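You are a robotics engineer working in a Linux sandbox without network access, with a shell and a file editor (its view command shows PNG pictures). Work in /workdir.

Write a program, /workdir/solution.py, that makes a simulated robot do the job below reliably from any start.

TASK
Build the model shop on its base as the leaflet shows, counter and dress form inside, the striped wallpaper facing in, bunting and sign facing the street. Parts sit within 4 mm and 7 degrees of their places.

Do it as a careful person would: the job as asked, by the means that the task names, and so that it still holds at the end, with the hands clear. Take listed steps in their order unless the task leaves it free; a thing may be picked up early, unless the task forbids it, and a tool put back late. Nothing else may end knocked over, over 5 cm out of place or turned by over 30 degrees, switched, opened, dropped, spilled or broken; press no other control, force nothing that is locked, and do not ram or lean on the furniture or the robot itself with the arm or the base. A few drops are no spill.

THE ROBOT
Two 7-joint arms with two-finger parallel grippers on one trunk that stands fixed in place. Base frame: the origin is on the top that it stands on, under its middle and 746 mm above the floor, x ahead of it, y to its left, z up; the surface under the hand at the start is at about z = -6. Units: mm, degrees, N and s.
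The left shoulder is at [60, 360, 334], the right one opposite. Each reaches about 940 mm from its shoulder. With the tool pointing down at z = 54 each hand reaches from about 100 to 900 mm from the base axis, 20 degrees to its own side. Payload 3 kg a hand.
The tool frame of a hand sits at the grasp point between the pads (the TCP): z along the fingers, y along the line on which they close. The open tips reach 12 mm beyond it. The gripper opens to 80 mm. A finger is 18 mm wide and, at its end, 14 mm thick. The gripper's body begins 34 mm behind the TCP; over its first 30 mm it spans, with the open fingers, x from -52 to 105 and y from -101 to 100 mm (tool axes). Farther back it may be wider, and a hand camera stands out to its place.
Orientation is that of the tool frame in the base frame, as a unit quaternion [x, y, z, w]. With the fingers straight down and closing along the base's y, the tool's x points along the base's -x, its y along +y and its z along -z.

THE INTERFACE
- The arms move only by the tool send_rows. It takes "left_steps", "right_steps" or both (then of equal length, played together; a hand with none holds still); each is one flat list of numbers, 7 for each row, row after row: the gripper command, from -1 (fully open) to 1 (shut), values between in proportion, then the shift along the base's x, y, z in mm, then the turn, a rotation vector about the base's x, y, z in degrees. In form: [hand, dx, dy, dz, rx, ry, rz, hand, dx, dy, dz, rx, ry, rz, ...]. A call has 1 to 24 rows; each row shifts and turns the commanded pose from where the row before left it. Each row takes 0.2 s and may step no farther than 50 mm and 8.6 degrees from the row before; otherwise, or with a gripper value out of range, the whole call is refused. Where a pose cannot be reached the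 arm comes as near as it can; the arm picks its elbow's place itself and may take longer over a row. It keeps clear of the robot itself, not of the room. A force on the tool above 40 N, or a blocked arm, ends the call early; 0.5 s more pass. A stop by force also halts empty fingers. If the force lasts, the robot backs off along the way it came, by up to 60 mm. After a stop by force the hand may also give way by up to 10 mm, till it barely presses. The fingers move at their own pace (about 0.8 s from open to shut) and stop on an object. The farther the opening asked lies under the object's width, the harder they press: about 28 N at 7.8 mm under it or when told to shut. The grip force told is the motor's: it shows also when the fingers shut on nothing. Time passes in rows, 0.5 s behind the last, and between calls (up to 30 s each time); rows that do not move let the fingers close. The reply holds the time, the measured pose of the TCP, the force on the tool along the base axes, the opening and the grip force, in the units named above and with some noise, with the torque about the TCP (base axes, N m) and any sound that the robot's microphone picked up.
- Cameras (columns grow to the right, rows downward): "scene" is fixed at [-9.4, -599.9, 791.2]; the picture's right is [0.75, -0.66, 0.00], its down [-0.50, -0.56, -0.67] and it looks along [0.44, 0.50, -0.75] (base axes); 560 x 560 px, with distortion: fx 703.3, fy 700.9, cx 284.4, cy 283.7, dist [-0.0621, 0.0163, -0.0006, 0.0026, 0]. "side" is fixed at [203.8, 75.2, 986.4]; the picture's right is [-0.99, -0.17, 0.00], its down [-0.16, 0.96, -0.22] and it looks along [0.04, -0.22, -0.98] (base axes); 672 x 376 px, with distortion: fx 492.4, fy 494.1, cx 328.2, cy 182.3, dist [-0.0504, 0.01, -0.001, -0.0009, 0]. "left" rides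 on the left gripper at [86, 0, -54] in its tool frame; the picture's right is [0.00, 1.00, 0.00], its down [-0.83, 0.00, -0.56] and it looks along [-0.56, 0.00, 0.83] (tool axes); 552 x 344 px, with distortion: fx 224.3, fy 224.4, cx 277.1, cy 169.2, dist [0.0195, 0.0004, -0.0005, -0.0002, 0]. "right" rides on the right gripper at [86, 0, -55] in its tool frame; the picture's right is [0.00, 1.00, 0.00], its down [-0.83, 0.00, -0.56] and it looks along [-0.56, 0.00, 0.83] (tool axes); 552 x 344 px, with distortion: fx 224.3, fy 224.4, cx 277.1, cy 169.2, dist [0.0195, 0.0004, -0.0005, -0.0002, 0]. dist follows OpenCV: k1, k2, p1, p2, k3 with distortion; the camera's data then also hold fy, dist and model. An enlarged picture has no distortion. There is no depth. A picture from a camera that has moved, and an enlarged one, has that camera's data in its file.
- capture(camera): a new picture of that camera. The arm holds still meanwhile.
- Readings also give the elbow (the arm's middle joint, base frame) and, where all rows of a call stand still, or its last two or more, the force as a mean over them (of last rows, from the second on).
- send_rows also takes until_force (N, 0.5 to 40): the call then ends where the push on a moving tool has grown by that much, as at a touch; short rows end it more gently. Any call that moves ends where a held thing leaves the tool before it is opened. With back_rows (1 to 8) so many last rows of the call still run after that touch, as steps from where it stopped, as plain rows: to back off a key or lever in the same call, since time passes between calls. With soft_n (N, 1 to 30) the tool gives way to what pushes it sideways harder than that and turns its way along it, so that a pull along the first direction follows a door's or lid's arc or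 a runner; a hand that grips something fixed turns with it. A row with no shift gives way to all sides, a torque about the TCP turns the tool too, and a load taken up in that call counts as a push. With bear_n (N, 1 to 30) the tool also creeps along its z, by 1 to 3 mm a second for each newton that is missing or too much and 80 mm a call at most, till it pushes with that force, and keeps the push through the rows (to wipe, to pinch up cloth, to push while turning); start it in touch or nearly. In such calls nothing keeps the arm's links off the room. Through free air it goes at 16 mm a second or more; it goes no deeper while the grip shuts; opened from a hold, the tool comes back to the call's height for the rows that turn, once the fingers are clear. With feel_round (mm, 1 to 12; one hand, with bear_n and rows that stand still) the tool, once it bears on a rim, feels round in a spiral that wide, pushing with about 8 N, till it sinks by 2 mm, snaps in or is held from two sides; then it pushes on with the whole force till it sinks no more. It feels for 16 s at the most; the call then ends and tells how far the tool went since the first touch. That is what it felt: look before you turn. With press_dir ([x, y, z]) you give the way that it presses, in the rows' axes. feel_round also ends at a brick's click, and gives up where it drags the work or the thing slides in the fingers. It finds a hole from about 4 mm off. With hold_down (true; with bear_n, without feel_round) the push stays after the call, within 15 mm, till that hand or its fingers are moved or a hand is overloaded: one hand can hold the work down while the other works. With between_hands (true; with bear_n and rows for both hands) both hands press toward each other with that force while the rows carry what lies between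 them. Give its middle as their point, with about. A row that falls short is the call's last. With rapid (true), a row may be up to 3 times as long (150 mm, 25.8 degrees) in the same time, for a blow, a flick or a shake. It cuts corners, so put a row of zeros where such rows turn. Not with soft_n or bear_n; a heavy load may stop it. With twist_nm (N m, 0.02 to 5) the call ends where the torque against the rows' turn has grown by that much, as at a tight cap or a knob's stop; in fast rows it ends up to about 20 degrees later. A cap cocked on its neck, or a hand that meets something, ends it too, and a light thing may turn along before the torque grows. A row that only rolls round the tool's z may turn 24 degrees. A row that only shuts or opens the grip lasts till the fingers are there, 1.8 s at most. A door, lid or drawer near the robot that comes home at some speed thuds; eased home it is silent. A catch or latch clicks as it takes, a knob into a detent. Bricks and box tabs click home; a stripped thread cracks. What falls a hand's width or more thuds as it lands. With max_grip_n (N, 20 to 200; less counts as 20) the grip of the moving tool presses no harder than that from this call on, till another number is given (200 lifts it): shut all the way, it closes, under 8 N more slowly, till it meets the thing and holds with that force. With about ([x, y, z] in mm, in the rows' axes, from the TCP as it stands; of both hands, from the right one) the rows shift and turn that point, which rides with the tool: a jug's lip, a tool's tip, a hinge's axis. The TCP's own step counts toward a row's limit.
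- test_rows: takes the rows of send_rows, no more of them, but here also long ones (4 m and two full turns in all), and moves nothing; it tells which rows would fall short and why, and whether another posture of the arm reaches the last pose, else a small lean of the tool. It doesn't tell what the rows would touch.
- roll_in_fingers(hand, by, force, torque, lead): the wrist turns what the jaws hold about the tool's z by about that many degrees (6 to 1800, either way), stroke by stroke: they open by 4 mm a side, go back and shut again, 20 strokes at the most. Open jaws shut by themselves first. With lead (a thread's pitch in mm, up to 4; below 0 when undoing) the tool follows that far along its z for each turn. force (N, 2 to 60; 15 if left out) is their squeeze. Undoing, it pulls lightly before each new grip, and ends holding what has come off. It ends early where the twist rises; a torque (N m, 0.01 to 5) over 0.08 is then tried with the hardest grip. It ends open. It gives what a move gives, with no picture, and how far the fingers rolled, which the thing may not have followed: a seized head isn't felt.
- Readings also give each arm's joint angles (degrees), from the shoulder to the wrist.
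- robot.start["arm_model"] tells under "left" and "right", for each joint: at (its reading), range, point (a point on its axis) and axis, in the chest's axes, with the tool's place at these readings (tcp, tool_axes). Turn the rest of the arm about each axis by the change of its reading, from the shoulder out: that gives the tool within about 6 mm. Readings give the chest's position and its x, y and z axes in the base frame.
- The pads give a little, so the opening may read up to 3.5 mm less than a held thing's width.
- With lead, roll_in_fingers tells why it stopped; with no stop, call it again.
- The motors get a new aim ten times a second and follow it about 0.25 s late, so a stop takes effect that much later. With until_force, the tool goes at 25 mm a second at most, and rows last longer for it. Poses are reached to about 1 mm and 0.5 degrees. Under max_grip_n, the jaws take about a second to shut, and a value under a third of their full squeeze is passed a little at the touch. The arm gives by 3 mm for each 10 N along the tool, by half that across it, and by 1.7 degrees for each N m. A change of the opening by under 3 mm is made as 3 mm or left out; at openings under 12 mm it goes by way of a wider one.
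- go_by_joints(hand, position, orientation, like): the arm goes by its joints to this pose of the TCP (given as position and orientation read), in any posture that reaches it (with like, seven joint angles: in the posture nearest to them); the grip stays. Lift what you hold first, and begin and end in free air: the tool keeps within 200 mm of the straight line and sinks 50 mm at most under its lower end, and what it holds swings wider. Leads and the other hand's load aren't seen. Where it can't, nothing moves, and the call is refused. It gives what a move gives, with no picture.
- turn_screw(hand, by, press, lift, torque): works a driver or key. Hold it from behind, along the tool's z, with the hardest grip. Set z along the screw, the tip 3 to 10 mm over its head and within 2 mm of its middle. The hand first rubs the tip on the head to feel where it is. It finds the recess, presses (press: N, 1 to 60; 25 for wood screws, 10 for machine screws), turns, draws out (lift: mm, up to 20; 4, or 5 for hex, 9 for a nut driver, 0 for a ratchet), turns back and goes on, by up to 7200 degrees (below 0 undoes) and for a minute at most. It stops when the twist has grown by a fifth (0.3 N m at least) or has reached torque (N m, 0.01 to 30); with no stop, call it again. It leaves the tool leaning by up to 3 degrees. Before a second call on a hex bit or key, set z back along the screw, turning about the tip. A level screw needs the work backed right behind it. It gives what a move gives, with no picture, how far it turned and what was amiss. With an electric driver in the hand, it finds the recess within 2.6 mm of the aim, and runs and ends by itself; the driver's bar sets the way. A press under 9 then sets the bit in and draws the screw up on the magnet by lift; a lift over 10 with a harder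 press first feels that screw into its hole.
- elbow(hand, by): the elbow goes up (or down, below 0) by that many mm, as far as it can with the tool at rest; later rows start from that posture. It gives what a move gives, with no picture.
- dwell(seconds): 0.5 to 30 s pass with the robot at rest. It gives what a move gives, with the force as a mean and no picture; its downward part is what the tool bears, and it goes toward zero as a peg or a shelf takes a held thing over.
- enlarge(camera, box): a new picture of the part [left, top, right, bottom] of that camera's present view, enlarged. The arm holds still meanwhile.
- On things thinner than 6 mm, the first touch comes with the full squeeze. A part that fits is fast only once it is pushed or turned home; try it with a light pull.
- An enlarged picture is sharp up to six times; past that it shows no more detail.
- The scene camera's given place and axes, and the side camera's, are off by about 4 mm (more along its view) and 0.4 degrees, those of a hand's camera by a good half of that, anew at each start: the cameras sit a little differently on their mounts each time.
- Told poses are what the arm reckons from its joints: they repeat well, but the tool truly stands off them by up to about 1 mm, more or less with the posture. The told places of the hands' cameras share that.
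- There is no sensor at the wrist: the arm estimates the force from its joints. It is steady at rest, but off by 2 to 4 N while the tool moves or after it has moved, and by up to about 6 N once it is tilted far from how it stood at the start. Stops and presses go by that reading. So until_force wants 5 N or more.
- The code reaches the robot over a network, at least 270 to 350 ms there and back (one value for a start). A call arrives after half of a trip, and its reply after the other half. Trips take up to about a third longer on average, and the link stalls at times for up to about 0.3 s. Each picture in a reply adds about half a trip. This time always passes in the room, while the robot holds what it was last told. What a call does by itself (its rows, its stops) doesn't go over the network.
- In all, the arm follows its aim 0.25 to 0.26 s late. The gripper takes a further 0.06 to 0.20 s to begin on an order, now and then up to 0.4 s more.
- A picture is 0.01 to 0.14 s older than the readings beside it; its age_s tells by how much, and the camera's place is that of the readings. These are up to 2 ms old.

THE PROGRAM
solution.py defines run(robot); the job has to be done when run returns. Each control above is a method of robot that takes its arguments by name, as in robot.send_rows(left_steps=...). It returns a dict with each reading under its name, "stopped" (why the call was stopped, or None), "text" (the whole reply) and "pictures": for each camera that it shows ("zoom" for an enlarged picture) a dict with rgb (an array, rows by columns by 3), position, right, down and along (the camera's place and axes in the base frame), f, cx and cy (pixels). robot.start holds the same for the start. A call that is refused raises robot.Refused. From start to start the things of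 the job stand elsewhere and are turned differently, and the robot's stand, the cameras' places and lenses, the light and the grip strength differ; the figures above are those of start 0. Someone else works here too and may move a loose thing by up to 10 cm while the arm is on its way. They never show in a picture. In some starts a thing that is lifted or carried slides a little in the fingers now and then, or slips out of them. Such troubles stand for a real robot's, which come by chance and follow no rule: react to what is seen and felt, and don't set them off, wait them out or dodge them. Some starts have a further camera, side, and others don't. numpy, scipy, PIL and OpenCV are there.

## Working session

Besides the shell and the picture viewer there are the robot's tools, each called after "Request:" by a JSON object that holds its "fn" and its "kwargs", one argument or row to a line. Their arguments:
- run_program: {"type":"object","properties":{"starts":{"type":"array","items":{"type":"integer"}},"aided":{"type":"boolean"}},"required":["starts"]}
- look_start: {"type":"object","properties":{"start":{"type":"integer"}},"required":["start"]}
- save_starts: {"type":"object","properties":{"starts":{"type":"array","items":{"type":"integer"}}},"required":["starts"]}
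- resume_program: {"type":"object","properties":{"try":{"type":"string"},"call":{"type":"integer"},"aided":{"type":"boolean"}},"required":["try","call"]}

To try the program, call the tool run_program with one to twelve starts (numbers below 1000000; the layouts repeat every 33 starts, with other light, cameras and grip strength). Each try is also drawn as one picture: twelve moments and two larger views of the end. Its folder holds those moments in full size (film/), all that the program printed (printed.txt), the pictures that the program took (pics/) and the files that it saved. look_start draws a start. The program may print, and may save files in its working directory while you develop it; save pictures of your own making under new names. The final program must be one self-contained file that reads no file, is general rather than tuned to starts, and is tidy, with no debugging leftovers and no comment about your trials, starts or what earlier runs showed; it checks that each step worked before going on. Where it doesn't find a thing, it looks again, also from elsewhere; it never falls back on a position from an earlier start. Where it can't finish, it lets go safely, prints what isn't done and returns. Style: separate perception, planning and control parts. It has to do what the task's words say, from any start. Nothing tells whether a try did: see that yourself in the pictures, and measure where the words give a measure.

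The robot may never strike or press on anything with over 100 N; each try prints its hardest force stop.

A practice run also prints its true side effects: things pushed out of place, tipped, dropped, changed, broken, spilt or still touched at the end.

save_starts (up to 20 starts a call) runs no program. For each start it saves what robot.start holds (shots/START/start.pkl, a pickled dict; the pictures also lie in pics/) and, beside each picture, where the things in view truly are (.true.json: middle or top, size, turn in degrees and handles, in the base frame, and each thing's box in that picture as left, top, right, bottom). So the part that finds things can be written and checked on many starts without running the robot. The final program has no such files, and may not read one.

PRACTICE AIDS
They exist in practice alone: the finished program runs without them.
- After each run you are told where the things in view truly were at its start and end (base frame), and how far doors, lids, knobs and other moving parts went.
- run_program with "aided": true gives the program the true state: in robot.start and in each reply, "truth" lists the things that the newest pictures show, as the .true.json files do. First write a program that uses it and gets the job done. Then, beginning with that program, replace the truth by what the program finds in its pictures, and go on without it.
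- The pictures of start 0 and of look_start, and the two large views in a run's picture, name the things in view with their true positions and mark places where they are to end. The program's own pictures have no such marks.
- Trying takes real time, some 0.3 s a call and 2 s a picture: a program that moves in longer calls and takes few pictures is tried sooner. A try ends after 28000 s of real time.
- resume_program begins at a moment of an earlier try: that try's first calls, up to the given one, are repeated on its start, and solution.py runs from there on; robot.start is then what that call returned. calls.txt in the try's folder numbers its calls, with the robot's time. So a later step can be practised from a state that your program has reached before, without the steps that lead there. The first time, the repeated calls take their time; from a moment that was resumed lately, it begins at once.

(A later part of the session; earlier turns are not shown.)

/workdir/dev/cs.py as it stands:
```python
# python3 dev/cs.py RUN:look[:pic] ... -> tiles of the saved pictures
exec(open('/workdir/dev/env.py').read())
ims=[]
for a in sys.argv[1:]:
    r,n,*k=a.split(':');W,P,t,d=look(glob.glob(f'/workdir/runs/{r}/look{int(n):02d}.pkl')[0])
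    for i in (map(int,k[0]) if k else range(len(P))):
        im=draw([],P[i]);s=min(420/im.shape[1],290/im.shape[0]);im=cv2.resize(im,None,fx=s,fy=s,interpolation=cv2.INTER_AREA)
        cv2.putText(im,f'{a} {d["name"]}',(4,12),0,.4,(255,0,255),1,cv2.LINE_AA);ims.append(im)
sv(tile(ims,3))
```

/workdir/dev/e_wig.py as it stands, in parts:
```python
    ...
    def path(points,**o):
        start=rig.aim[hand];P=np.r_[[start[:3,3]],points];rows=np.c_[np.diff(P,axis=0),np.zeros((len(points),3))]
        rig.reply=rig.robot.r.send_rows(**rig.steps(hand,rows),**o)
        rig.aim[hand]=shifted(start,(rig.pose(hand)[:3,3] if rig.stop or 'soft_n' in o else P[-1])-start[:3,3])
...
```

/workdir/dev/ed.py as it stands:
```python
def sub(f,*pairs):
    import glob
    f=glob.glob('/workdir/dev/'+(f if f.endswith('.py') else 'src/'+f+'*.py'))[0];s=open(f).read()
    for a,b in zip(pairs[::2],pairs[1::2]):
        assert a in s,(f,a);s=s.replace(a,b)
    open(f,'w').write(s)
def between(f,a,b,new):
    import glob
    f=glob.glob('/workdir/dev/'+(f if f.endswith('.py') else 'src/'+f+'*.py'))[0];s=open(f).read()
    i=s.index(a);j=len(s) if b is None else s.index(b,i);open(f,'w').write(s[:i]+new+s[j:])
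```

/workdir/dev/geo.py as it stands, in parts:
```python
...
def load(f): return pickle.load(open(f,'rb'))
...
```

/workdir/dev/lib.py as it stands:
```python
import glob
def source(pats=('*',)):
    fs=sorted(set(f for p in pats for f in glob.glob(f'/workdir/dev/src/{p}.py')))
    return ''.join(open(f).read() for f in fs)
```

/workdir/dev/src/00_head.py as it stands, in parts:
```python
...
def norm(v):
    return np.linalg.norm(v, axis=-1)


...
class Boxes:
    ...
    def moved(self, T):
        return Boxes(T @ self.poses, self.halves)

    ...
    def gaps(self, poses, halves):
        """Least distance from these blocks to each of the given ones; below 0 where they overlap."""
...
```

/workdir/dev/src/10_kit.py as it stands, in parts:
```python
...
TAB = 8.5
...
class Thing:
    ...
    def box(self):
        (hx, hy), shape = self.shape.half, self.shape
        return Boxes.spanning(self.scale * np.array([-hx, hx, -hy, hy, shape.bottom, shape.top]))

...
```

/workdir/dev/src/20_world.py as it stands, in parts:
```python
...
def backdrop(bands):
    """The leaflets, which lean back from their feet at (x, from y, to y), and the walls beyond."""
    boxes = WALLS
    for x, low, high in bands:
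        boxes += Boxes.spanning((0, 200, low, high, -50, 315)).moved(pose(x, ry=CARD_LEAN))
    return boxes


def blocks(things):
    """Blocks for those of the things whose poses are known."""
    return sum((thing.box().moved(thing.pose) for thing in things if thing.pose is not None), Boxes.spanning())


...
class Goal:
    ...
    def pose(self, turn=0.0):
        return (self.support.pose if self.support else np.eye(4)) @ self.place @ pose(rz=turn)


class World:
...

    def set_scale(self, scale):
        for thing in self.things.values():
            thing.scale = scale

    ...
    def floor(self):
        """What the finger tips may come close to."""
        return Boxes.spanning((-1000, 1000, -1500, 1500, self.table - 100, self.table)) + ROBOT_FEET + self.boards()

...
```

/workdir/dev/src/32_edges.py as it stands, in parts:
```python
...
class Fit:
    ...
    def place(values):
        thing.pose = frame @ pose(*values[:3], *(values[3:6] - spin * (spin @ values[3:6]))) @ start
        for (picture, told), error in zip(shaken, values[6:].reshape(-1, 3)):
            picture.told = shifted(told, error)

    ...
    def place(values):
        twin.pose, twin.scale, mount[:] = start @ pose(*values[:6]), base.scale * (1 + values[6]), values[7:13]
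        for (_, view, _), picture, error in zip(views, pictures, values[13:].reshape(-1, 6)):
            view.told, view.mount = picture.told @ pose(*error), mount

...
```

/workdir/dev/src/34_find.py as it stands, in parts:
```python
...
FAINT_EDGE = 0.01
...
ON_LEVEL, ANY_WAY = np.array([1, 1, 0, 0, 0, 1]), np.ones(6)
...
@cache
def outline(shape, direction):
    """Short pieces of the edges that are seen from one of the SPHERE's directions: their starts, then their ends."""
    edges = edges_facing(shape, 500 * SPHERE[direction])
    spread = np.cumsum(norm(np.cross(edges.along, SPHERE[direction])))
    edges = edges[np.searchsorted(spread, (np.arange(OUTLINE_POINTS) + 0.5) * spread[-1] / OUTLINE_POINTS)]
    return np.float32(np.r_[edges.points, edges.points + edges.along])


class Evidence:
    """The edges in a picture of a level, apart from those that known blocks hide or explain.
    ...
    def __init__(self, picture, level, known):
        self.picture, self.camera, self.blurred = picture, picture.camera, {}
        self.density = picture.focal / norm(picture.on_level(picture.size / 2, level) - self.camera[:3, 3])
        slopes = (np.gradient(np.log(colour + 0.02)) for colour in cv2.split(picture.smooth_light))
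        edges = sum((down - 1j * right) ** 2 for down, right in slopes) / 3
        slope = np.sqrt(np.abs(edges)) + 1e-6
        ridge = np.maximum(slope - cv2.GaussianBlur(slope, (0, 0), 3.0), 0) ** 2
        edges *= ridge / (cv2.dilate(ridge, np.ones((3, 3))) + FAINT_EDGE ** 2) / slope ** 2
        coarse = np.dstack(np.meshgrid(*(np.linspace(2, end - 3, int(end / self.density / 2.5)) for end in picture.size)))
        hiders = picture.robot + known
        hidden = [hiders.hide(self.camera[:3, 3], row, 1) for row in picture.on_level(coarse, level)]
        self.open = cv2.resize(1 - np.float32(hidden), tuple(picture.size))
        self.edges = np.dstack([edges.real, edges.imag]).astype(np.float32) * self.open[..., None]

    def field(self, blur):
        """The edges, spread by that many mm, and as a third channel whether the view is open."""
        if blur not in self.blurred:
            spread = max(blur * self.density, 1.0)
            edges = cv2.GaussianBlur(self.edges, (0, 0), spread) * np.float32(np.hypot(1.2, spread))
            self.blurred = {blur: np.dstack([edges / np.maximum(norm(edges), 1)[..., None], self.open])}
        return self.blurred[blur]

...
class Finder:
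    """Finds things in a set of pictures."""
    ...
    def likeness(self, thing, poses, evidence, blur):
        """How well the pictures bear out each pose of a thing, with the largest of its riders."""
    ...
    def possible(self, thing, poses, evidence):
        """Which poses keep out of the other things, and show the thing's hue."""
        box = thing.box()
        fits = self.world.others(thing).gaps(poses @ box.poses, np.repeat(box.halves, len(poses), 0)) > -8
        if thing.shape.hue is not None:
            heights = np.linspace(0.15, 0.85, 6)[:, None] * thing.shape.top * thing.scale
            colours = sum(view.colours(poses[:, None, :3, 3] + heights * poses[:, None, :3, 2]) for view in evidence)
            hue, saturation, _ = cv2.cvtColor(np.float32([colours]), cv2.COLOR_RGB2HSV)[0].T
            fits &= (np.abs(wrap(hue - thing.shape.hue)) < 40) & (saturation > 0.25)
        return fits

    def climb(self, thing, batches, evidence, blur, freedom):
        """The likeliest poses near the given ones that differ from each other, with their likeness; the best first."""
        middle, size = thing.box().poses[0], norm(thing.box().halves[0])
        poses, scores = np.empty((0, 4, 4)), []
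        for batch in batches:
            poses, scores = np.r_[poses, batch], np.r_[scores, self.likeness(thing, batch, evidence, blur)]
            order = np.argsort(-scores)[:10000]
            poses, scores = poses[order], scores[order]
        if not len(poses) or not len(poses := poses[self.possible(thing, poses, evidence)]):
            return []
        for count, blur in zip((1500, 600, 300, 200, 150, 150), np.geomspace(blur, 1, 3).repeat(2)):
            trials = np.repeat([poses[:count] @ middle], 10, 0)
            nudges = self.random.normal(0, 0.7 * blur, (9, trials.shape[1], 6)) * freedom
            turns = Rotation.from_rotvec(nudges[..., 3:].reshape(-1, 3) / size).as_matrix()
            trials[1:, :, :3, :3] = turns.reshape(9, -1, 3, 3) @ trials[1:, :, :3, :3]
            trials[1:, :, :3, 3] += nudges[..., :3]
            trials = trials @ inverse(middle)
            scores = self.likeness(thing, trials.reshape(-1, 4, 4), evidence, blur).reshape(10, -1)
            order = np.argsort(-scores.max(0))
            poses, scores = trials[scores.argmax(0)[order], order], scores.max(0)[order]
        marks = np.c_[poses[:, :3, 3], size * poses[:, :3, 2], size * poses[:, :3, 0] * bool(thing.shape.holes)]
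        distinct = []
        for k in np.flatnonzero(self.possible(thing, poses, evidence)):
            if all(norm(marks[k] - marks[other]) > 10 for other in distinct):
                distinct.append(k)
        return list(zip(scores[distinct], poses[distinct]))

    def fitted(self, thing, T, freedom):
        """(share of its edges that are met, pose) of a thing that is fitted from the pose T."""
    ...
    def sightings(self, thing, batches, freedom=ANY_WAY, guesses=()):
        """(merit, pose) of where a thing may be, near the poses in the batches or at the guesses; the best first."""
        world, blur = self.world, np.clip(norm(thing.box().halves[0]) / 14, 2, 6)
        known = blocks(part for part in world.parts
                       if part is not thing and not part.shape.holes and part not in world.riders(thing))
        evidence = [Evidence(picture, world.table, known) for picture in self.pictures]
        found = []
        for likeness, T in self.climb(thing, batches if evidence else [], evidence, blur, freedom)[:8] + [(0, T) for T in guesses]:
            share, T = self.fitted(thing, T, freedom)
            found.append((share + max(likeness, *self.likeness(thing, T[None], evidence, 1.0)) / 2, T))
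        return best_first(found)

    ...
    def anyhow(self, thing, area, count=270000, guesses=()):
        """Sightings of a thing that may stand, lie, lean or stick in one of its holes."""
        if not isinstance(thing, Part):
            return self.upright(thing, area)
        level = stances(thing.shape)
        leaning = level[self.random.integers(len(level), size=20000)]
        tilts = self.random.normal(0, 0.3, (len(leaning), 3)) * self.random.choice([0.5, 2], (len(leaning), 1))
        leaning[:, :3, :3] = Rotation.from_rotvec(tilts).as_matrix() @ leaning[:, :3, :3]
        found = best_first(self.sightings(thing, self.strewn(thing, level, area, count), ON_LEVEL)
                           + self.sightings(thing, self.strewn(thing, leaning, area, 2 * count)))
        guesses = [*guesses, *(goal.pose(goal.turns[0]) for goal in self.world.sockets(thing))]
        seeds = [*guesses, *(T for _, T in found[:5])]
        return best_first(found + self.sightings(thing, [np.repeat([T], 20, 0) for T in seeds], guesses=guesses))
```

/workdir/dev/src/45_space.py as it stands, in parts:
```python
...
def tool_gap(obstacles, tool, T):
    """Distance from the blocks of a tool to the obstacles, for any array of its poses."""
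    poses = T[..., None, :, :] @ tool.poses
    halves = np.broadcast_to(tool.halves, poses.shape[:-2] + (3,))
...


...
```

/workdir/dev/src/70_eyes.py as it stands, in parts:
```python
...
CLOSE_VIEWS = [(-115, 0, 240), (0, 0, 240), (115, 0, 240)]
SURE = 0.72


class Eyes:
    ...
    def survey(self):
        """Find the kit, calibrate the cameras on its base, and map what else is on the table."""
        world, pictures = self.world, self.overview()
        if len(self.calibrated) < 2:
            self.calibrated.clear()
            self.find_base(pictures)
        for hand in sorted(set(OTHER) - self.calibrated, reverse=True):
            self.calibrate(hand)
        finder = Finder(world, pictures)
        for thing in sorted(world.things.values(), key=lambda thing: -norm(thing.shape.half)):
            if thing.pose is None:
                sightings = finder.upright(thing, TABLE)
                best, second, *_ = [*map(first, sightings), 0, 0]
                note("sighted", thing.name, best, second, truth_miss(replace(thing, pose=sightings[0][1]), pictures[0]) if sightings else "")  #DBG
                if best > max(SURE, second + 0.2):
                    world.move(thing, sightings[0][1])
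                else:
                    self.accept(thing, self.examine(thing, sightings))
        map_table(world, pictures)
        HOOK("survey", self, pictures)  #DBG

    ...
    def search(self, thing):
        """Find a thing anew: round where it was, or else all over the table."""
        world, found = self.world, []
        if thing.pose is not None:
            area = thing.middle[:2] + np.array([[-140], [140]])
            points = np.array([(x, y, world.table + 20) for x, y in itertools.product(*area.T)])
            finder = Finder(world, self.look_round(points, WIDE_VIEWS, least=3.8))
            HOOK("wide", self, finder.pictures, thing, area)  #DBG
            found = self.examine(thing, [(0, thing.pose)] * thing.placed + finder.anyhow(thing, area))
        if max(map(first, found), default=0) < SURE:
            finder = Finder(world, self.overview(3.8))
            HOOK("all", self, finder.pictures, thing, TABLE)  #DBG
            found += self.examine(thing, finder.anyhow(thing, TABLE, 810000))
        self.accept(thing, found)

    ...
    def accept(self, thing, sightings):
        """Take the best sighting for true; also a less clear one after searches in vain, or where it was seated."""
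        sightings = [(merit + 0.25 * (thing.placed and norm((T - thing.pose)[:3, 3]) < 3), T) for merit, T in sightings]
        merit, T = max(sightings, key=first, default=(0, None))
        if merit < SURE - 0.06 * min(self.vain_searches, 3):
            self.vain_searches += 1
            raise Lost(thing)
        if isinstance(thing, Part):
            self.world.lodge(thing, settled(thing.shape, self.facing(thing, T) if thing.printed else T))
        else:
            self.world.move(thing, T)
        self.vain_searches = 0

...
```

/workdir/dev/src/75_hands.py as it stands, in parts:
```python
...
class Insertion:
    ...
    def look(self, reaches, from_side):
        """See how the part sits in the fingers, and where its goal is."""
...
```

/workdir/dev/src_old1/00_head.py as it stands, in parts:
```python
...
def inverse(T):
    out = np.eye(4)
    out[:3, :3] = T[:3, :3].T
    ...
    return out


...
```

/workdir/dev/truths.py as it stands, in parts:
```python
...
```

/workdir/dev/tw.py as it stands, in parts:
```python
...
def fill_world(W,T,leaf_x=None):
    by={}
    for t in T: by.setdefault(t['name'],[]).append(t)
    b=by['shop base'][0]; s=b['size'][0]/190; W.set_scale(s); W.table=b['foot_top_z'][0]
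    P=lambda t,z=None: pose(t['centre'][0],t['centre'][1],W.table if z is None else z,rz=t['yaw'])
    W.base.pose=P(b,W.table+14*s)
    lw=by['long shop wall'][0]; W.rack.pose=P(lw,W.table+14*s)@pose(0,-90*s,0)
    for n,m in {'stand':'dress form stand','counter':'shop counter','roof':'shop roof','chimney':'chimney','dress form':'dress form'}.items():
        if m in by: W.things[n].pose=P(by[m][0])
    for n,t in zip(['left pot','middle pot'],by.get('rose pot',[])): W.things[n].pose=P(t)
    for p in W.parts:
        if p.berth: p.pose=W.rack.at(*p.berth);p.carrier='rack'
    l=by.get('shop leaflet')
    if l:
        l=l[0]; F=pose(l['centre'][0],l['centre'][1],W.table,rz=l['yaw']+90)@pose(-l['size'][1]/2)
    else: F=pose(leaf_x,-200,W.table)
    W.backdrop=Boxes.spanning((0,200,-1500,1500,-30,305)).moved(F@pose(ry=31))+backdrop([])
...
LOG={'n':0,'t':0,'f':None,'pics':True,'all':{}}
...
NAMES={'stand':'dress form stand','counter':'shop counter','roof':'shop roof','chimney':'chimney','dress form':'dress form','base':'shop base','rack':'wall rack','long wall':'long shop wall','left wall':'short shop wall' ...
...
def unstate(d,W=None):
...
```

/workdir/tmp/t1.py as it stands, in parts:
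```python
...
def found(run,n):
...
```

View /workdir/tmp/m.png

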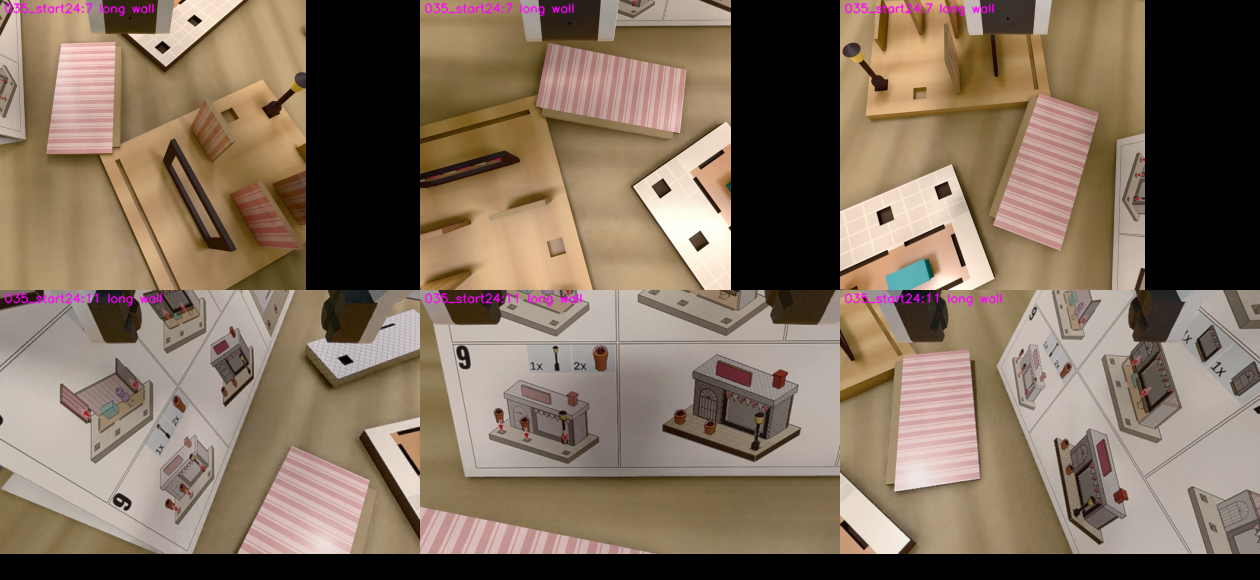

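```bash
cd /workdir && cat dev/src/32_edges.py dev/src/30_picture.py dev/src/36_table.py; cat dev/lk.py
```

```text
# =============================================================================
# Perception: fitting the kit's shapes to the edges in pictures
# =============================================================================

HOLE_PLAY = 0.2
PAD_MIDDLE = 4.0


@dataclass
class Edges:
    """Points on a shape's edges. faces are the two normals there; dark points into a hole."""
    points: np.ndarray
    along: np.ndarray
    faces: np.ndarray
    dark: np.ndarray

    def __getitem__(self, chosen):
        return Edges(self.points[chosen], self.along[chosen], self.faces[chosen], self.dark[chosen])

    def __len__(self):
        return len(self.points)


def side_faces(shape):
    low, high = shape.rings[:-1], shape.rings[1:]
    return unit(np.cross(np.roll(low, -1, 1) - low, high - low))


@cache
def edges_of(shape):
    rings, sides = shape.rings, side_faces(shape)
    cap = np.tile(UP, (1, rings.shape[1], 1))
    faces = np.concatenate([-cap, sides, cap])
    none = np.zeros(3)
    lines = [(*line, none) for group in ((rings, np.roll(rings, -1, 1), faces[:-1], faces[1:]),
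                                         (rings[:-1], rings[1:], sides, np.roll(sides, 1, 1)))
             for line in zip(*(part.reshape(-1, 3) for part in group))]
    for x, y, length, width in shape.holes:
        corners = (x, y, shape.top) + np.array([(1, 1, 0), (-1, 1, 0), (-1, -1, 0), (1, -1, 0)]) * (
            length / 2 + HOLE_PLAY, width / 2 + HOLE_PLAY, 0)
        lines += [(a, b, UP, UP, np.cross(UP, unit(b - a))) for a, b in zip(corners, np.roll(corners, -1, 0))]
    samples = []
    for a, b, first, second, dark in lines:
        length = norm(b - a)
        count = int(np.ceil(length / 2 if length < 4 else np.sqrt(length) * 1.5))
        samples += [(a + (b - a) * (k + 1) / (count + 1), unit(b - a), (first, second), dark) for k in range(count)]
    return Edges(*map(np.array, zip(*samples)))


def hides_itself(shape, eye, points):
    """Which points on the shape it hides from the eye, both in its own frame."""
    hidden = np.zeros(len(points), bool)
    starts = points + 0.4 * unit(eye - points)
    for low, high, sides in zip(shape.rings[:-1], shape.rings[1:], side_faces(shape)):
        if high[0, 2] > low[0, 2]:
            normals = np.vstack([sides, -UP, UP])
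            outside = starts @ normals.T - np.r_[dot(sides, low), -low[0, 2], high[0, 2]] + 0.1
            closing = (starts - eye) @ normals.T
            with np.errstate(divide="ignore", invalid="ignore"):
                crossing = outside / closing
            enter = np.where(closing > 0, crossing, 0).max(1)
            hidden |= np.maximum(enter, 0) < np.where(closing < 0, crossing, 1).min(1)
    return hidden


def edges_facing(shape, eye):
    """The outline, the creases and the holes of a shape as an eye in its frame sees them."""
    edges = edges_of(shape)
    facing = dot(edges.faces, unit(eye - edges.points)[:, None])
    sharp = (dot(edges.faces[:, 0], edges.faces[:, 1]) < 0.6) | edges.dark.any(1)
    edges = edges[(facing.max(1) > 0) & ((facing.min(1) <= 0) | sharp & (facing.min(1) > 0.1))]
    return edges[~hides_itself(shape, eye, edges.points)]


def visible_edges(thing, picture, blockers=None):
    """The edges of a thing that a picture shows."""
    eye = picture.camera[:3, 3]
    edges = edges_facing(thing.shape, apply(inverse(thing.pose), eye) / thing.scale)
    points = apply(thing.pose, edges.points * thing.scale)
    seen = picture.inside(picture.project(points), 4) & ((points - eye) @ picture.camera[:3, 2] > 20)
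    seen[seen] = ~picture.robot.hide(eye, points[seen])
    if blockers is not None:
        seen[seen] = ~blockers.hide(eye, points[seen], 0.8)
    return edges[seen]


def finger_outline(opening):
    """The fingers as they stand in their own camera's view."""
    inner = opening / 2
    return Boxes.spanning(*[(-half, half, side * (inner + near), side * (inner + far), z0, z1) for side in (-1, 1)
                            for half, near, far, z0, z1 in ((10, 0.3, 15.5, -7.5, 13), (11.5, 8, 22, -19, -7),
                                                            (12, 13, 28, -40, -19))])


def normals_in_picture(thing, picture, edges):
    """Pixels of the edges, unit normals there (into the hole, at a hole's rim), and pixels for each mm."""
    def pixels(points):
        return picture.project(apply(thing.pose, points * thing.scale))

    at = pixels(edges.points)
    normals = unit(pixels(edges.points + edges.along) - at)[:, ::-1] * (1, -1)
    normals *= np.where(dot(pixels(edges.points + edges.dark) - at, normals) < 0, -1, 1)[:, None]
    depth = (apply(thing.pose, edges.points * thing.scale) - picture.camera[:3, 3]) @ picture.camera[:3, 2]
    return at, normals, picture.focal / depth


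def edge_profiles(picture, pixels, normals, dark, reach):
    """Offsets across the edges, in pixels, and how strong an edge there is at each."""
    offsets = np.arange(-np.ceil(reach) - 2, np.ceil(reach) + 2.1, 0.5)
    lines = pixels[:, None] + offsets[:, None] * normals[:, None]
    sideways = (normals[:, ::-1] * (1, -1))[:, None]
    light = np.mean([picture.sample(picture.light, lines + k * sideways) for k in (-3, -1.5, 0, 1.5, 3)], 0)
    slope = ndimage.gaussian_filter1d(light, 2.0, axis=1, order=1) / (light.mean(1, keepdims=True) + 0.02) * 5
    strength = np.where(dark[:, None], np.maximum(-slope.mean(-1), 0), norm(slope) / np.sqrt(3))
    return offsets, strength


def match_edges(thing, picture, edges, reach):
    """Look up to reach mm across each edge for it: pixels found, normals, weights, and pixels for each mm."""
    pixels, normals, density = normals_in_picture(thing, picture, edges)
    span = np.maximum(reach * density, 2.5)
    offsets, strength = edge_profiles(picture, pixels, normals, edges.dark.any(1), span.max())
    before, here, after = strength[:, :-2], strength[:, 1:-1], strength[:, 2:]
    away = offsets[1:-1] / span[:, None]
    merit = np.sqrt(here) * np.exp(-away ** 2) * ((here >= before) & (here > after) & (np.abs(away) <= 1))
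    pick = np.arange(len(edges)), merit.argmax(1)
    before, here, after = before[pick], here[pick], after[pick]
    offset = offsets[1:-1][pick[1]] + 0.25 * (before - after) / np.minimum(before - 2 * here + after, -1e-6)
    weights = np.clip((here - 0.04) / 0.16, 0, 1) * (merit[pick] > 0)
    return pixels + np.clip(offset, -span, span)[:, None] * normals, normals, weights, density


@dataclass
class Fit:
    """met tells, for each view and each point on its edges, whether the picture has an edge there."""
    values: np.ndarray
    met: list

    @property
    def share(self):
        return sum(map(sum, self.met)) / (sum(map(len, self.met)) + 15)

    @property
    def support(self):
        """How many more points are met than missed."""
        return sum((2 * met - 1).sum() for met in self.met)

    @property
    def worst_share(self):
        return min((met.mean() for met in self.met if len(met) > 20), default=1.0)


def fit_edges(views, place, sigmas, reaches):
    """Find the values that lay things' edges on those of the pictures.

    views: (thing, picture, blockers); place(values) sets poses, scales or mounts; sigmas: how well the
    values, which begin at 0, are known before.
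    """
    values, sigmas = np.zeros(len(sigmas)), np.asarray(sigmas, float)
    for reach in reaches:
        place(values)
        matches = []
        for thing, picture, blockers in views:
            edges = visible_edges(thing, picture, blockers)
            if len(edges):
                matches.append((thing, picture, edges.points, *match_edges(thing, picture, edges, reach)))
        if not matches:
            return Fit(values, [])
        found = np.concatenate([match[5] for match in matches])
        noise = np.concatenate([np.hypot(0.12 * reach + 0.05, 0.4 / match[6]) for match in matches])

        def misses(trial):
            place(trial)
            return np.concatenate([
                dot(picture.project(apply(thing.pose, points * thing.scale)) - pixels, normals) / density
                for thing, picture, points, pixels, normals, _, density in matches]) / noise

        miss = misses(values)
        slopes = np.array([misses(values + step) - miss for step in np.diag(sigmas) * 1e-3]).T * 1e3
        change = np.zeros(len(values))
        for _ in range(6):
            weighted = slopes.T * found / (1 + ((miss + slopes @ change) / 2) ** 2) ** 2 / 3
            information = weighted @ slopes + np.eye(len(values))
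            change = -np.linalg.solve(information, weighted @ miss + values / sigmas)
        values = values + change * sigmas
    met = found * (np.abs(misses(values)) < 2.5)
    return Fit(values, np.split(met, np.cumsum([len(match[5]) for match in matches])[:-1]))


def fit_pose(thing, pictures, sigmas, blockers, reaches, frame, shake=0.0):
    """Refine a thing's pose.

    sigmas: x, y, z, rx, ry, rz in the frame; shake: how far off the places of the pictures but the first may be.
    """
    start = inverse(frame) @ thing.pose
    spin = start[:3, 2] * thing.shape.round
    shaken = [(picture, picture.told) for picture in pictures[1:] if shake]

    def place(values):
        thing.pose = frame @ pose(*values[:3], *(values[3:6] - spin * (spin @ values[3:6]))) @ start
        for (picture, told), error in zip(shaken, values[6:].reshape(-1, 3)):
            picture.told = shifted(told, error)

    sigmas = np.r_[np.maximum(sigmas, 1e-4), np.full(3 * len(shaken), shake)]
    fit = fit_edges([(thing, picture, blockers) for picture in pictures], place, sigmas, reaches)
    for picture, told in shaken:
        picture.told = told
    return fit


def fit_standing(thing, pictures, blockers, reaches):
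    """Refine the pose of a thing that rests on a level; height and tilt take up the arm's own errors."""
    return fit_pose(thing, pictures, (3, 3, 0.8, 0.1, 0.1, 3), blockers, reaches, pose(*thing.pose[:3, 3]))


def fit_held(part, tool, pictures, sigmas, blockers, reaches, sags=(0,), swings=(0,)):
    """Refine the pose of a held part, which may have sagged and swung between the pads, and rolled if it is round."""
    pads = tool @ pose(z=PAD_MIDDLE, ry=np.degrees(np.arctan2(tool[2, 0], tool[2, 2])))
    deepest = min(tool_gap(blockers, part.box(), part.pose), 0) - 2
    slips = [pose(z=-sag, ry=swing) for sag, swing in itertools.product(sags, swings)]
    slips += [pose(rx=roll) for roll in (-6, 6, -13, 13) if part.shape.round]
    guesses, found = [pads @ slip @ inverse(pads) @ part.pose for slip in slips] + [tool @ part.hold.first], []
    for part.pose in guesses:
        loose = (0, 0, 1.5 * bool(found), 2.0 * part.shape.round, 0, 0)
        fit = fit_pose(part, pictures, np.maximum(sigmas, loose), blockers, reaches, pads, shake=0.5)
        if not found or tool_gap(blockers, part.box(), part.pose) > deepest:
            found.append((fit.support - 12 * bool(found), fit, part.pose))
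    _, fit, part.pose = max(found, key=first)
    if fit is not found[0][1]: note("SAG", found[0][0], fit.support)  #DBG
    return fit


def fit_mount(base, pictures, base_sigmas, rise):
    """(fit, base, camera's error on its hand) by pictures all round the base, which is first taken that much higher."""
    twin, start, mount = copy.copy(base), shifted(base.pose, rise * UP), np.zeros(6)
    views = [(twin, copy.copy(picture), None) for picture in pictures]

    def place(values):
        twin.pose, twin.scale, mount[:] = start @ pose(*values[:6]), base.scale * (1 + values[6]), values[7:13]
        for (_, view, _), picture, error in zip(views, pictures, values[13:].reshape(-1, 6)):
            view.told, view.mount = picture.told @ pose(*error), mount

    sigmas = base_sigmas + [2] * 3 + [0.25] * 3 + ([0.3] * 3 + [0.06] * 3) * len(pictures)
    return fit_edges(views, place, sigmas, (7, 4, 2.5, 1.5, 0.8, 0.5)), twin, mount

# =============================================================================
# Perception: pictures
# =============================================================================

class Picture:
    """A picture of a hand's camera.

    mount: the camera's error on the hand, which calibration fills in.
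    tool: the pose of that hand; robot: blocks for the parts of the robot that may stand in the view.
    """

    def __init__(self, data, mount):
        self.mount, self.tool, self.robot = mount, None, None
        self.rgb = np.asarray(data["rgb"], np.uint8)
        self.focal, self.centre = data["f"], np.array([data["cx"], data["cy"]])
        self.size = np.array(self.rgb.shape[1::-1])
        self.told = np.eye(4)
        self.told[:3, :3] = Rotation.from_matrix(np.c_[data["right"], data["down"], data["along"]]).as_matrix()
        self.told[:3, 3] = data["position"]

    @property
    def camera(self):
        return self.told @ pose(*self.mount)

    @cached_property
    def light(self):
        """Linear in the light that fell, so that blurred edges lie where they should."""
        return (self.rgb.astype(np.float32) / 255) ** 2.2

    @cached_property
    def smooth_light(self):
        return cv2.GaussianBlur(self.light, (0, 0), 1.0)

    def pixels(self, seen):
        """Pixels of points that are given in the camera's frame."""
        return self.centre + self.focal * seen[..., :2] / np.maximum(seen[..., 2:], 1.0)

    def project(self, points):
        return self.pixels(apply(inverse(self.camera), points))

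    def inside(self, pixels, border=0.0):
        return ((pixels > border) & (pixels < self.size - 1 - border)).all(-1)

    def on_level(self, pixels, z):
        """Where the rays through these pixels meet the level z."""
        camera = self.camera
        flat = (np.asarray(pixels, float) - self.centre) / self.focal
        rays = np.concatenate([flat, np.ones_like(flat[..., :1])], -1) @ camera[:3, :3].T
        return camera[:3, 3] + rays * (z - camera[2, 3]) / np.minimum(rays[..., 2:], -1e-3)

    def sample(self, image, pixels):
        rows = pixels.reshape(-1, pixels.shape[-2], 2).astype(np.float32)
        values = cv2.remap(image, rows[..., 0], rows[..., 1], cv2.INTER_LINEAR, borderMode=cv2.BORDER_REPLICATE)
        return values.reshape(pixels.shape[:-1] + image.shape[2:])



# =============================================================================
# Perception: the table
# =============================================================================

STRAY_HEIGHT = 18.0


def covered_cells(evidence, level):
    """Which of the CELLS show something else than the bare wooden top, in all pictures that show them.

    Edges alone may be the wood's grain, and count only where they join a patch of another colour.
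    """
    central = norm(CELLS[..., :2] - WORK_MIDDLE) < 220
    seen = wooden = bare = False
    for view in evidence:
        picture = view.picture
        pixels = picture.project(CELLS + level * UP)
        edges = picture.sample(view.field(2.0), pixels)
        shown = picture.inside(pixels) & (edges[..., 2] > 0.99)
        shade = np.log(picture.sample(picture.smooth_light, pixels) + 0.01)
        tint = shade - shade.mean(-1, keepdims=True)
        wood = np.median(tint[shown & central], 0)
        depth = tint @ wood / (wood @ wood)
        alike = shown & (depth > 0.55) & (depth < 1.7) & (unit(tint) @ unit(wood) > 0.94)
        seen, wooden, bare = seen | shown, wooden | alike, bare | alike & (norm(edges[..., :2]) < 0.2)
    covered = ndimage.grey_closing(ndimage.grey_opening(np.uint8(seen & ~bare), 2), 3)
    covered = ndimage.binary_propagation(ndimage.grey_opening(np.uint8(seen & ~wooden), 2), mask=covered)
    covered = covered[tuple(ndimage.distance_transform_edt(~seen, return_distances=False, return_indices=True))]
    pieces = ndimage.label(1 - ndimage.grey_closing(np.uint8(covered), 3))[0]
    return pieces != np.bincount(pieces[pieces > 0]).argmax()


def stray_blocks(covered, level):
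    """Blocks for the things that stand by themselves on the bare top."""
    islands = [CELLS[island] for island in ndimage.find_objects(ndimage.label(covered)[0])]
    return Boxes.spanning(*[(*cells[[0, -1], 0, 0], *cells[0, [0, -1], 1], level, level + STRAY_HEIGHT)
                            for cells in islands if 2 < min(cells.shape[:2]) and max(cells.shape[:2]) < 20])


def leaflet_bands(covered):
    """(x of the foot, from y, to y) of what stands along the far side of the table."""
    xs, ys = CELLS[:, 0, 0], CELLS[0, :, 1]
    feet = np.where(covered, 0, xs[:, None]).max(0).clip(NEAREST_LEAFLET, 640)
    feet = (ndimage.median_filter(feet, 11).reshape(-1, 6).min(1) + 10) // 10 * 10
    runs = [(x, [y for _, y in run]) for x, run in itertools.groupby(zip(feet.repeat(6), ys), first)]
    return [(x, run[0], run[-1] + CELL) for x, run in runs]



def map_table(world, pictures):
    """Note what stands on the table beside the kit."""
    known = world.others() + ROBOT_FEET
    known = Boxes(known.poses, known.halves + 3)
    covered = covered_cells([Evidence(picture, world.table, known) for picture in pictures], world.table)
    world.backdrop, world.strays = backdrop(leaflet_bands(covered)), stray_blocks(covered, world.table)
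    world.room = ndimage.distance_transform_edt(~covered) * CELL

# python3 dev/lk.py RUN n [n..]: redo a saved search and draw the best sighting
exec(open('/workdir/dev/env.py').read())
run=glob.glob('/workdir/runs/'+sys.argv[1])[0];ims=[]
note=lambda *a:print('   ',*a)
for n in sys.argv[2:]:
    W,P,th,d=look(f'{run}/look{int(n):02d}.pkl');LOG['truth']=d['truth'];t=time.time();F=Finder(W,P)
    S=F.anyhow(th,d['area'],*{'close':[60000],'wide':[],'all':[810000]}[d['kind']]);print(n,d['kind'],th.name,len(P),round(time.time()-t),'s')
    for m,T in S[:4]: tw=replace(th,pose=T);print('  ',round(m,2),'tilt',round(tw.tilt),truth_miss(tw,P[0]).split('!')[0])
    if S and getattr(th,'printed',0): F.facing(th,S[0][1])
    for p in P:
        im=draw([replace(th,pose=T) for m,T in S[:1]],p,W.blockers(th));k=500/im.shape[1];ims.append(cv2.resize(im,None,fx=k,fy=k,interpolation=cv2.INTER_AREA))
sv(tile(ims,3))
```

```bash
cd /workdir && cat > dev/cases.py <<'EOF'
# lists the saved wide searches that have a truth
exec(open('/workdir/dev/env.py').read())
out=[]
for f in sorted(glob.glob('/workdir/runs/*/look*.pkl')):
    try: d=pickle.load(open(f,'rb'))
    except Exception as e: continue
    if d.get('kind')!='wide' or not d.get('truth') or len(d['pics'])<2: continue
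    try: W=unstate(d['world'])
    except Exception as e: continue
    T=[t for t in d['truth'] if t['name']==NAMES[d['name']]];a=d['area']
    others=[p.middle for p in W.parts if p.name!=d['name'] and NAMES[p.name]==NAMES[d['name']] and p.pose is not None]
    T=[t for t in T if all(norm(t['centre']-o)>6 for o in others)]
    if len(T)!=1: continue
    t=T[0];inside=((t['centre'][:2]>a[0])&(t['centre'][:2]<a[1])).all()
    key=(f.split('/')[-2],d['name'],tuple(np.round(np.array(t['centre'])/8)))
    if inside and key not in [o[0] for o in out]: out.append((key,f,t['centre'],t['tilt']))
pickle.dump(out,open('/workdir/dev/cases.pkl','wb'))
import collections;print(len(out),collections.Counter((o[0][1],o[3]>3) for o in out))
EOF
python3 dev/cases.py; cat > tmp/t3.py <<'EOF'
exec(open('/workdir/dev/env.py').read())
W,P,th,d=look('runs/035_start24/look07.pkl');LOG['truth']=d['truth']
t=[t for t in d['truth'] if t['name']=='long shop wall'][0];print(t)
F=Finder(W,P)
G=[pose(*t['centre'],rz=t['yaw']+y)@pose(rx=r)@inverse(th.box().poses[0]) for y in(0,180) for r in(90,-90)]
R=[F.fitted(th,g,ANY_WAY) for g in G];print([r[0] for r in R]);T=max(R,key=first)[1];s,T=F.fitted(th,T,ANY_WAY);print(s,T)
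known=blocks(p for p in W.parts if p is not th and not p.shape.holes);E=[Evidence(p,W.table,known) for p in P]
print([F.likeness(th,T[None],E,b) for b in(6,2.45,1)],F.possible(th,T[None],E))
S=F.anyhow(th,d['area'])
for m,T in S[:3]: print(m,replace(th,pose=T).middle,[F.likeness(th,T[None],E,b) for b in(6,2.45,1)])
EOF
python3 tmp/t3.py
```

```text
120 Counter({('base', False): 22, ('roof', False): 11, ('counter', False): 9, ('stand', True): 7, ('dress form', False): 6, ('middle pot', True): 6, ('left wall', True): 6, ('counter', True): 4, ('left pot', True): 4, ('window', True): 4, ('right wall', True): 4, ('sign', True): 4, ('gate', True): 3, ('stand', False): 3, ('middle pot', False): 3, ('lamp', True): 3, ('gate', False): 3, ('long wall', False): 3, ('left pot', False): 2, ('right wall', False): 2, ('chimney', False): 2, ('lamp', False): 2, ('left wall', False): 2, ('rack', False): 1, ('chimney', True): 1, ('window', False): 1, ('sign', False): 1, ('long wall', True): 1})
{'name': 'long shop wall', 'centre': [499.0, -126.0, 9.0], 'size': [155.0, 4.0, 81.0], 'yaw': -100.0, 'tilt': 92, 'foot_top_z': [-1.0, 19.0]}
[np.float64(0.55368924318303), np.float64(0.7850969866212537), np.float64(0.7850969866212537), np.float64(0.55368924318303)]
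0.7851002185998095 [[  -0.17   -0.03    0.98  459.04]
 [  -0.98    0.08   -0.17 -119.97]
 [  -0.08   -1.     -0.04   10.1 ]
 [   0.      0.      0.      1.  ]]
[array([0.39]), array([0.5]), array([0.54])] [ True]
0.9959860302276999 [ 589.01 -169.86   41.07] [array([0.64]), array([0.59]), array([0.52])]
0.9874205478277557 [ 587.81 -175.28   44.29] [array([0.64]), array([0.57]), array([0.51])]
0.9526631609932581 [ 560.58 -186.25   63.41] [array([0.74]), array([0.64]), array([0.54])]
```

```bash
cd /workdir && cat > dev/bench.py <<'EOF'
# python3 dev/bench.py tag k n : finder on saved wide searches
exec(open('/workdir/dev/env.py').read())
cv2.setNumThreads(1)
tag,k,n=sys.argv[1],int(sys.argv[2]),int(sys.argv[3]);C=[c for c in pickle.load(open('/workdir/dev/cases.pkl','rb')) if c[0][1] not in('base','rack') and (c[3]>3 or c[0][1] in('long wall','gate','lamp','left wall','right wall','sign','window'))]
o=open(f'/workdir/tmp/bench_{tag}_{k}.txt','w')
for key,f,c,tilt in C[k::n]:
    W,P,th,d=look(f);t=time.time();S=Finder(W,P).anyhow(th,d['area']);vis=[];rank=9;true=0;false=0;err=99
    for m,T in S:
        mid=replace(th,pose=T).middle;e=norm(mid-c)
        if e<12 and not true: true=m;rank=len(vis);err=e
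        if e>=20: false=max(false,m)
        if all(norm(mid-v)>15 for v in vis): vis.append(mid)
    print(key[0],f[-6:-4],key[1].replace(' ','_'),tilt,rank,f'{true:.2f} {false:.2f} {err:.1f} {time.time()-t:.0f}',file=o,flush=True)
EOF
cat > dev/bench.sh <<'EOF'
cd /workdir;export OMP_NUM_THREADS=1 OPENBLAS_NUM_THREADS=1;(python3 dev/bench.py $1 0 2 & python3 dev/bench.py $1 1 2; wait)
sort tmp/bench_$1_?.txt | awk '{n++;t+=$9;m+=($6-$7>0.4?0.4:$6-$7);if($5>0||$8>3)print}END{print n,"cases; time",t/n,"margin",m/n}'
EOF
grep -h examined runs/02[7-9]*/log.txt runs/03*/log.txt | python3 -c "
import sys,re,collections
D=collections.defaultdict(lambda:([],[]))
for l in sys.stdin:
    m=re.match(r'\s*\d+ examined ([a-z ]+) ([\d.]+) ([\d.]+) \[',l)
    if m: D[m[1]]['!!!' in l].append(round(float(m[2]),2))
for k,(a,b) in D.items(): print(k,len(a),sorted(a)[:5],'| false',sorted(b)[-4:])
"; time bash dev/bench.sh a
```

```text
left pot 39 [0.92, 0.92, 0.93, 0.94, 0.95] | false [0.85]
stand 24 [0.57, 0.64, 0.7, 0.73, 0.73] | false [0.58, 0.59, 0.61, 0.62]
dress form 8 [0.94, 0.97, 0.97, 1.0, 1.03] | false [0.53, 0.53, 0.59, 0.61]
counter 13 [1.0, 1.04, 1.04, 1.05, 1.06] | false [0.51, 0.53, 0.57, 0.8]
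base 28 [1.11, 1.11, 1.12, 1.12, 1.15] | false []
gate 5 [0.97, 1.0, 1.03, 1.03, 1.08] | false [0.59, 0.69, 0.89, 0.91]
middle pot 16 [0.82, 0.86, 0.9, 0.91, 0.92] | false [0.48]
rack 4 [0.92, 0.92, 0.93, 0.93] | false []
roof 13 [1.05, 1.09, 1.09, 1.1, 1.11] | false []
chimney 3 [0.93, 0.96, 1.04] | false [0.95]
lamp 5 [0.91, 1.01, 1.05, 1.14, 1.21] | false []
window 5 [0.69, 0.82, 0.96, 1.01, 1.04] | false [0.55, 0.56, 0.64, 0.68]
left wall 7 [0.97, 0.97, 0.99, 1.0, 1.05] | false [0.62, 0.62, 0.73, 0.94]
right wall 8 [0.9, 0.91, 0.94, 0.94, 0.94] | false [0.7, 0.73, 0.88, 0.89]
long wall 1 [1.04] | false [0.77, 0.81, 0.83, 0.91]
sign 14 [0.85, 0.87, 0.88, 0.88, 0.89] | false [0.78, 0.79, 0.92, 1.01]
027_start0 03 stand 90 0 0.64 0.62 6.0 10
029_start8 18 stand 90 0 0.71 0.59 3.4 11
031_start18 05 window 20 3 0.53 0.63 11.8 12
034_start16 15 left_wall 37 9 0.00 0.89 99.0 12
035_start24 07 long_wall 92 9 0.00 1.00 99.0 12
61 cases; time 11.6393 margin 0.245574
real	5m57.786s
user	11m18.514s
sys	0m10.380s
```

```bash
cd /workdir && cat > tmp/e.py <<'EOF'
import sys;sys.path.insert(0,'dev')
from ed import *
sub('34','''        box = thing.box()
        fits = self.world.others(thing).gaps(poses @ box.poses, np.repeat(box.halves, len(poses), 0)) > -8
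''','''        solids = self.world.others(thing) + self.world.backdrop.moved(pose(25))[:None if self.world.mapped else 0]
        fits = tool_gap(solids, thing.box(), poses) > -8
''','''np.dstack([edges / np.maximum(norm(edges), 1)[..., None], self.open])''','''np.dstack([edges / np.maximum(norm(edges), 1)[..., None] / np.maximum(norm(edges) / 1.5, 1)[..., None], self.open])''' if 0 else '''np.dstack([edges / np.maximum(norm(edges), 1)[..., None], self.open])''',
'''        poses, scores = np.empty((0, 4, 4)), []
        for batch in batches:
            poses, scores = np.r_[poses, batch], np.r_[scores, self.likeness(thing, batch, evidence, blur)]
            order = np.argsort(-scores)[:10000]
            poses, scores = poses[order], scores[order]
''','''        poses, scores = np.empty((0, 4, 4)), []
        for batch in batches:
            poses, scores = np.r_[poses, batch], np.r_[scores, self.likeness(thing, batch, evidence, blur)]
            order = ranking(scores, (poses @ middle)[:, :2, 3])[:10000]
            poses, scores = poses[order], scores[order]
''','''            order = np.argsort(-scores.max(0))
            poses, scores = trials[scores.argmax(0)[order], order], scores.max(0)[order]
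''','''            order = ranking(scores.max(0), (trials[0] @ middle)[:, :2, 3])
            poses, scores = trials[scores.argmax(0)[order], order], scores.max(0)[order]
''','''@cache
def outline(''','''def ranking(scores, places):
    """Indices from the best score down, with a handicap for each better one at nearly the same place."""
    cells = np.floor(places / 25) @ (1000, 1)
    order = np.lexsort((-scores, cells))
    rivals = np.arange(len(order)) - np.searchsorted(cells[order], cells[order])
    return order[np.argsort(0.03 * np.log1p(rivals) - scores[order])]


@cache
def outline(''')
sub('20','''    def set_scale(self, scale):''','''    @property
    def mapped(self):
        return np.isfinite(self.room[0, 0])

    def set_scale(self, scale):''')
EOF
python3 tmp/e.py; time bash dev/bench.sh b
```

```text
029_start8 18 stand 90 0 0.69 0.57 3.4 12
031_start18 05 window 20 2 0.59 0.62 5.3 12
034_start16 15 left_wall 37 9 0.00 0.85 99.0 13
034_start16 23 left_wall 90 0 0.98 0.71 8.0 12
035_start24 07 long_wall 92 11 0.57 1.03 9.8 13
61 cases; time 12.1639 margin 0.265082
real	6m17.199s
user	11m46.311s
sys	0m13.744s
```

```bash
cd /workdir && echo "print(W.backdrop.poses[4:,:3,3]-W.backdrop.poses[4:,:3,0]*100-W.backdrop.poses[4:,:3,2]*132.5,W.backdrop.halves[4:,1])
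for m,T in S[:8]: print(round(m,2),replace(th,pose=T).middle,round(replace(th,pose=T).tilt),tool_gap(W.backdrop,th.box(),T),tool_gap(W.others(th),th.box(),T),replace(th,pose=T).vertices()[:,2].min()-W.table)" >> tmp/t3.py; python3 tmp/t3.py | tail -22; python3 dev/cs.py 034_start16:15 031_start18:5
```

```text
0.7851002185998095 [[  -0.17   -0.03    0.98  459.04]
 [  -0.98    0.08   -0.17 -119.97]
 [  -0.08   -1.     -0.04   10.1 ]
 [   0.      0.      0.      1.  ]]
[array([0.39]), array([0.5]), array([0.54])] [ True]
1.0272345689761102 [ 592.79 -194.26   40.64] [array([0.59]), array([0.55]), array([0.51])]
1.017791884455483 [ 593.72 -168.96   38.98] [array([0.58]), array([0.53]), array([0.5])]
1.0091045009848627 [ 588.49 -194.49   41.02] [array([0.59]), array([0.56]), array([0.5])]
[[ 460. -615.    0.]
 [ 580. -270.    0.]
 [ 650.   30.    0.]
 [ 580.  195.    0.]
 [ 570.  345.    0.]
 [ 610.  435.    0.]] [135. 210.  90.  75.  75.  15.]
1.03 [ 592.79 -194.26   40.64] 19 -1.1217326415117785 52.60482080268265 2.2279739674903043
1.02 [ 593.72 -168.96   38.98] 20 -1.6883852399698114 63.96204690916814 0.9524952425376315
1.01 [ 588.49 -194.49   41.02] 12 -2.3053020189714957 48.67493895804883 1.0671830147035433
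1.01 [ 593.72 -169.6    38.92] 20 -4.719396904086315 63.64121104793843 -2.6276291861228795
0.96 [ 595.32 -169.09   34.52] 20 -5.759010114574771 64.59337172428856 -3.8600602746563704
0.89 [ 569.96 -191.16   34.71] 18 -8.206125139269488 41.48191479950704 -6.390823274668234
0.88 [ 569.64 -190.9    36.  ] 19 -9.497965354446826 41.691629151828906 -7.516947022208287
0.87 [ 569.84 -167.08   34.49] 18 -5.937268978854156 44.39167138032052 -4.687293739952098
```

View /workdir/tmp/m.png

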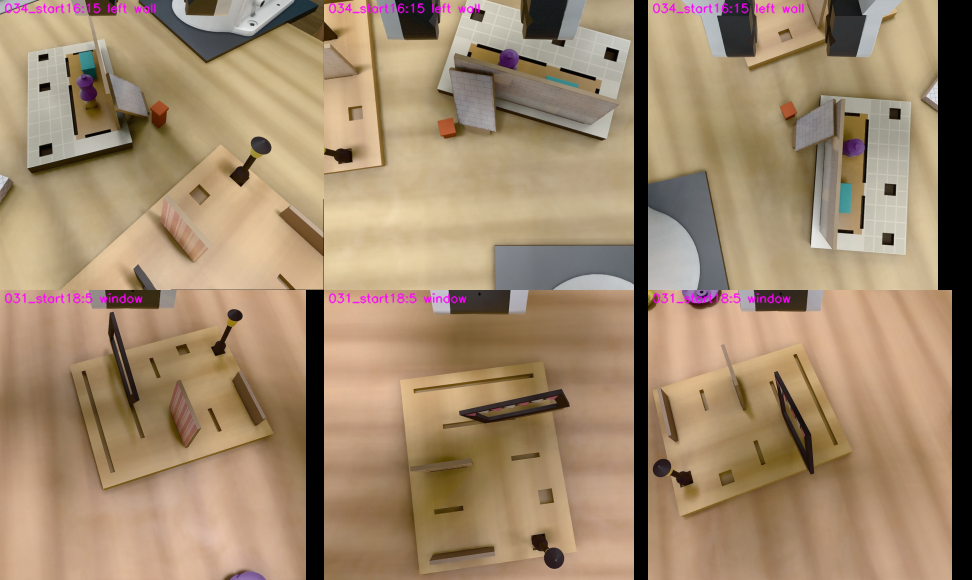

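```bash
cd /workdir && cat > tmp/e.py <<'EOF'
import sys;sys.path.insert(0,'dev')
from ed import *
sub('34','''        solids = self.world.others(thing) + self.world.backdrop.moved(pose(25))[:None if self.world.mapped else 0]
        fits = tool_gap(solids, thing.box(), poses) > -8
''','''        fits = tool_gap(self.world.others(thing), thing.box(), poses) > -8
''','''        evidence = [Evidence(picture, world.table, known) for picture in self.pictures]
''','''        if world.mapped:
            known += world.backdrop
        evidence = [Evidence(picture, world.table, known) for picture in self.pictures]
''','''        seeds = [*guesses, *(T for _, T in found[:5])]
''','''        end_for_end = pose(z=(thing.shape.top + TAB * thing.shape.flat) * thing.scale, rx=180)
        seeds = [*guesses, *(T @ turn for _, T in found[:5] for turn in (np.eye(4), end_for_end))]
''','''        edges *= ridge / (cv2.dilate(ridge, np.ones((3, 3))) + FAINT_EDGE ** 2) / slope ** 2
''','''        edges *= ridge / (cv2.dilate(ridge, np.ones((3, 3))) + FAINT_EDGE ** 2) / slope ** 2
''')
sub('70','SURE = 0.72\n','LIKELY, SURE = 0.72, 0.85\n','if best > max(SURE, second + 0.2):','if best > max(LIKELY, second + 0.2):',
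'''        if max(map(first, found), default=0) < SURE:
            finder''','''        if max(map(first, found), default=0) < LIKELY:
            finder''','if merit < SURE - 0.06','if merit < LIKELY - 0.06')
EOF
python3 tmp/e.py; python3 tmp/t3.py | tail -8; grep -A3 "saved 1[56] " runs/034_start16/log.txt | cut -c1-150
```

```text
1.06 [ 498.97 -126.82    8.49] 92 29.583193723225556 -0.45743846467163296 -0.3465705791058191
0.85 [ 507.65 -128.3     8.11] 88 21.89938656750956 -0.47559808673262083 -0.3802886812270607
0.73 [ 500.97 -126.98    1.17] 90 20.530422570884205 -4.131510527467714 -2.996939518773445e-08
0.7 [ 567.63 -177.21   43.92] 16 1.844631675250202 53.381523621059 5.332780090929991
0.7 [ 560.28 -187.39   65.88] 36 -7.317138132035893 47.33678719531228 -2.502644443730878
0.67 [ 539.19 -115.81   10.87] 83 -30.281822697558894 7.134185265674191 3.6698500897857076
0.66 [ 538.4  -120.54   14.67] 97 -25.251740467656802 9.644752700715628 5.004786004101057
0.64 [ 540.41 -110.47   -0.18] 93 -42.133301234053135 2.3767997363183895 -9.537036099328244
   827   saved 15 wide
   859   saved 16 close
   859 examined left wall 0.616 3.259 [-6.6 57.7 -8.8] tilt 37 !!! tool [ 49.5 -30.3   8.9]
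   859   face left wall 1.0 0.165
   877   saved 17 close
```

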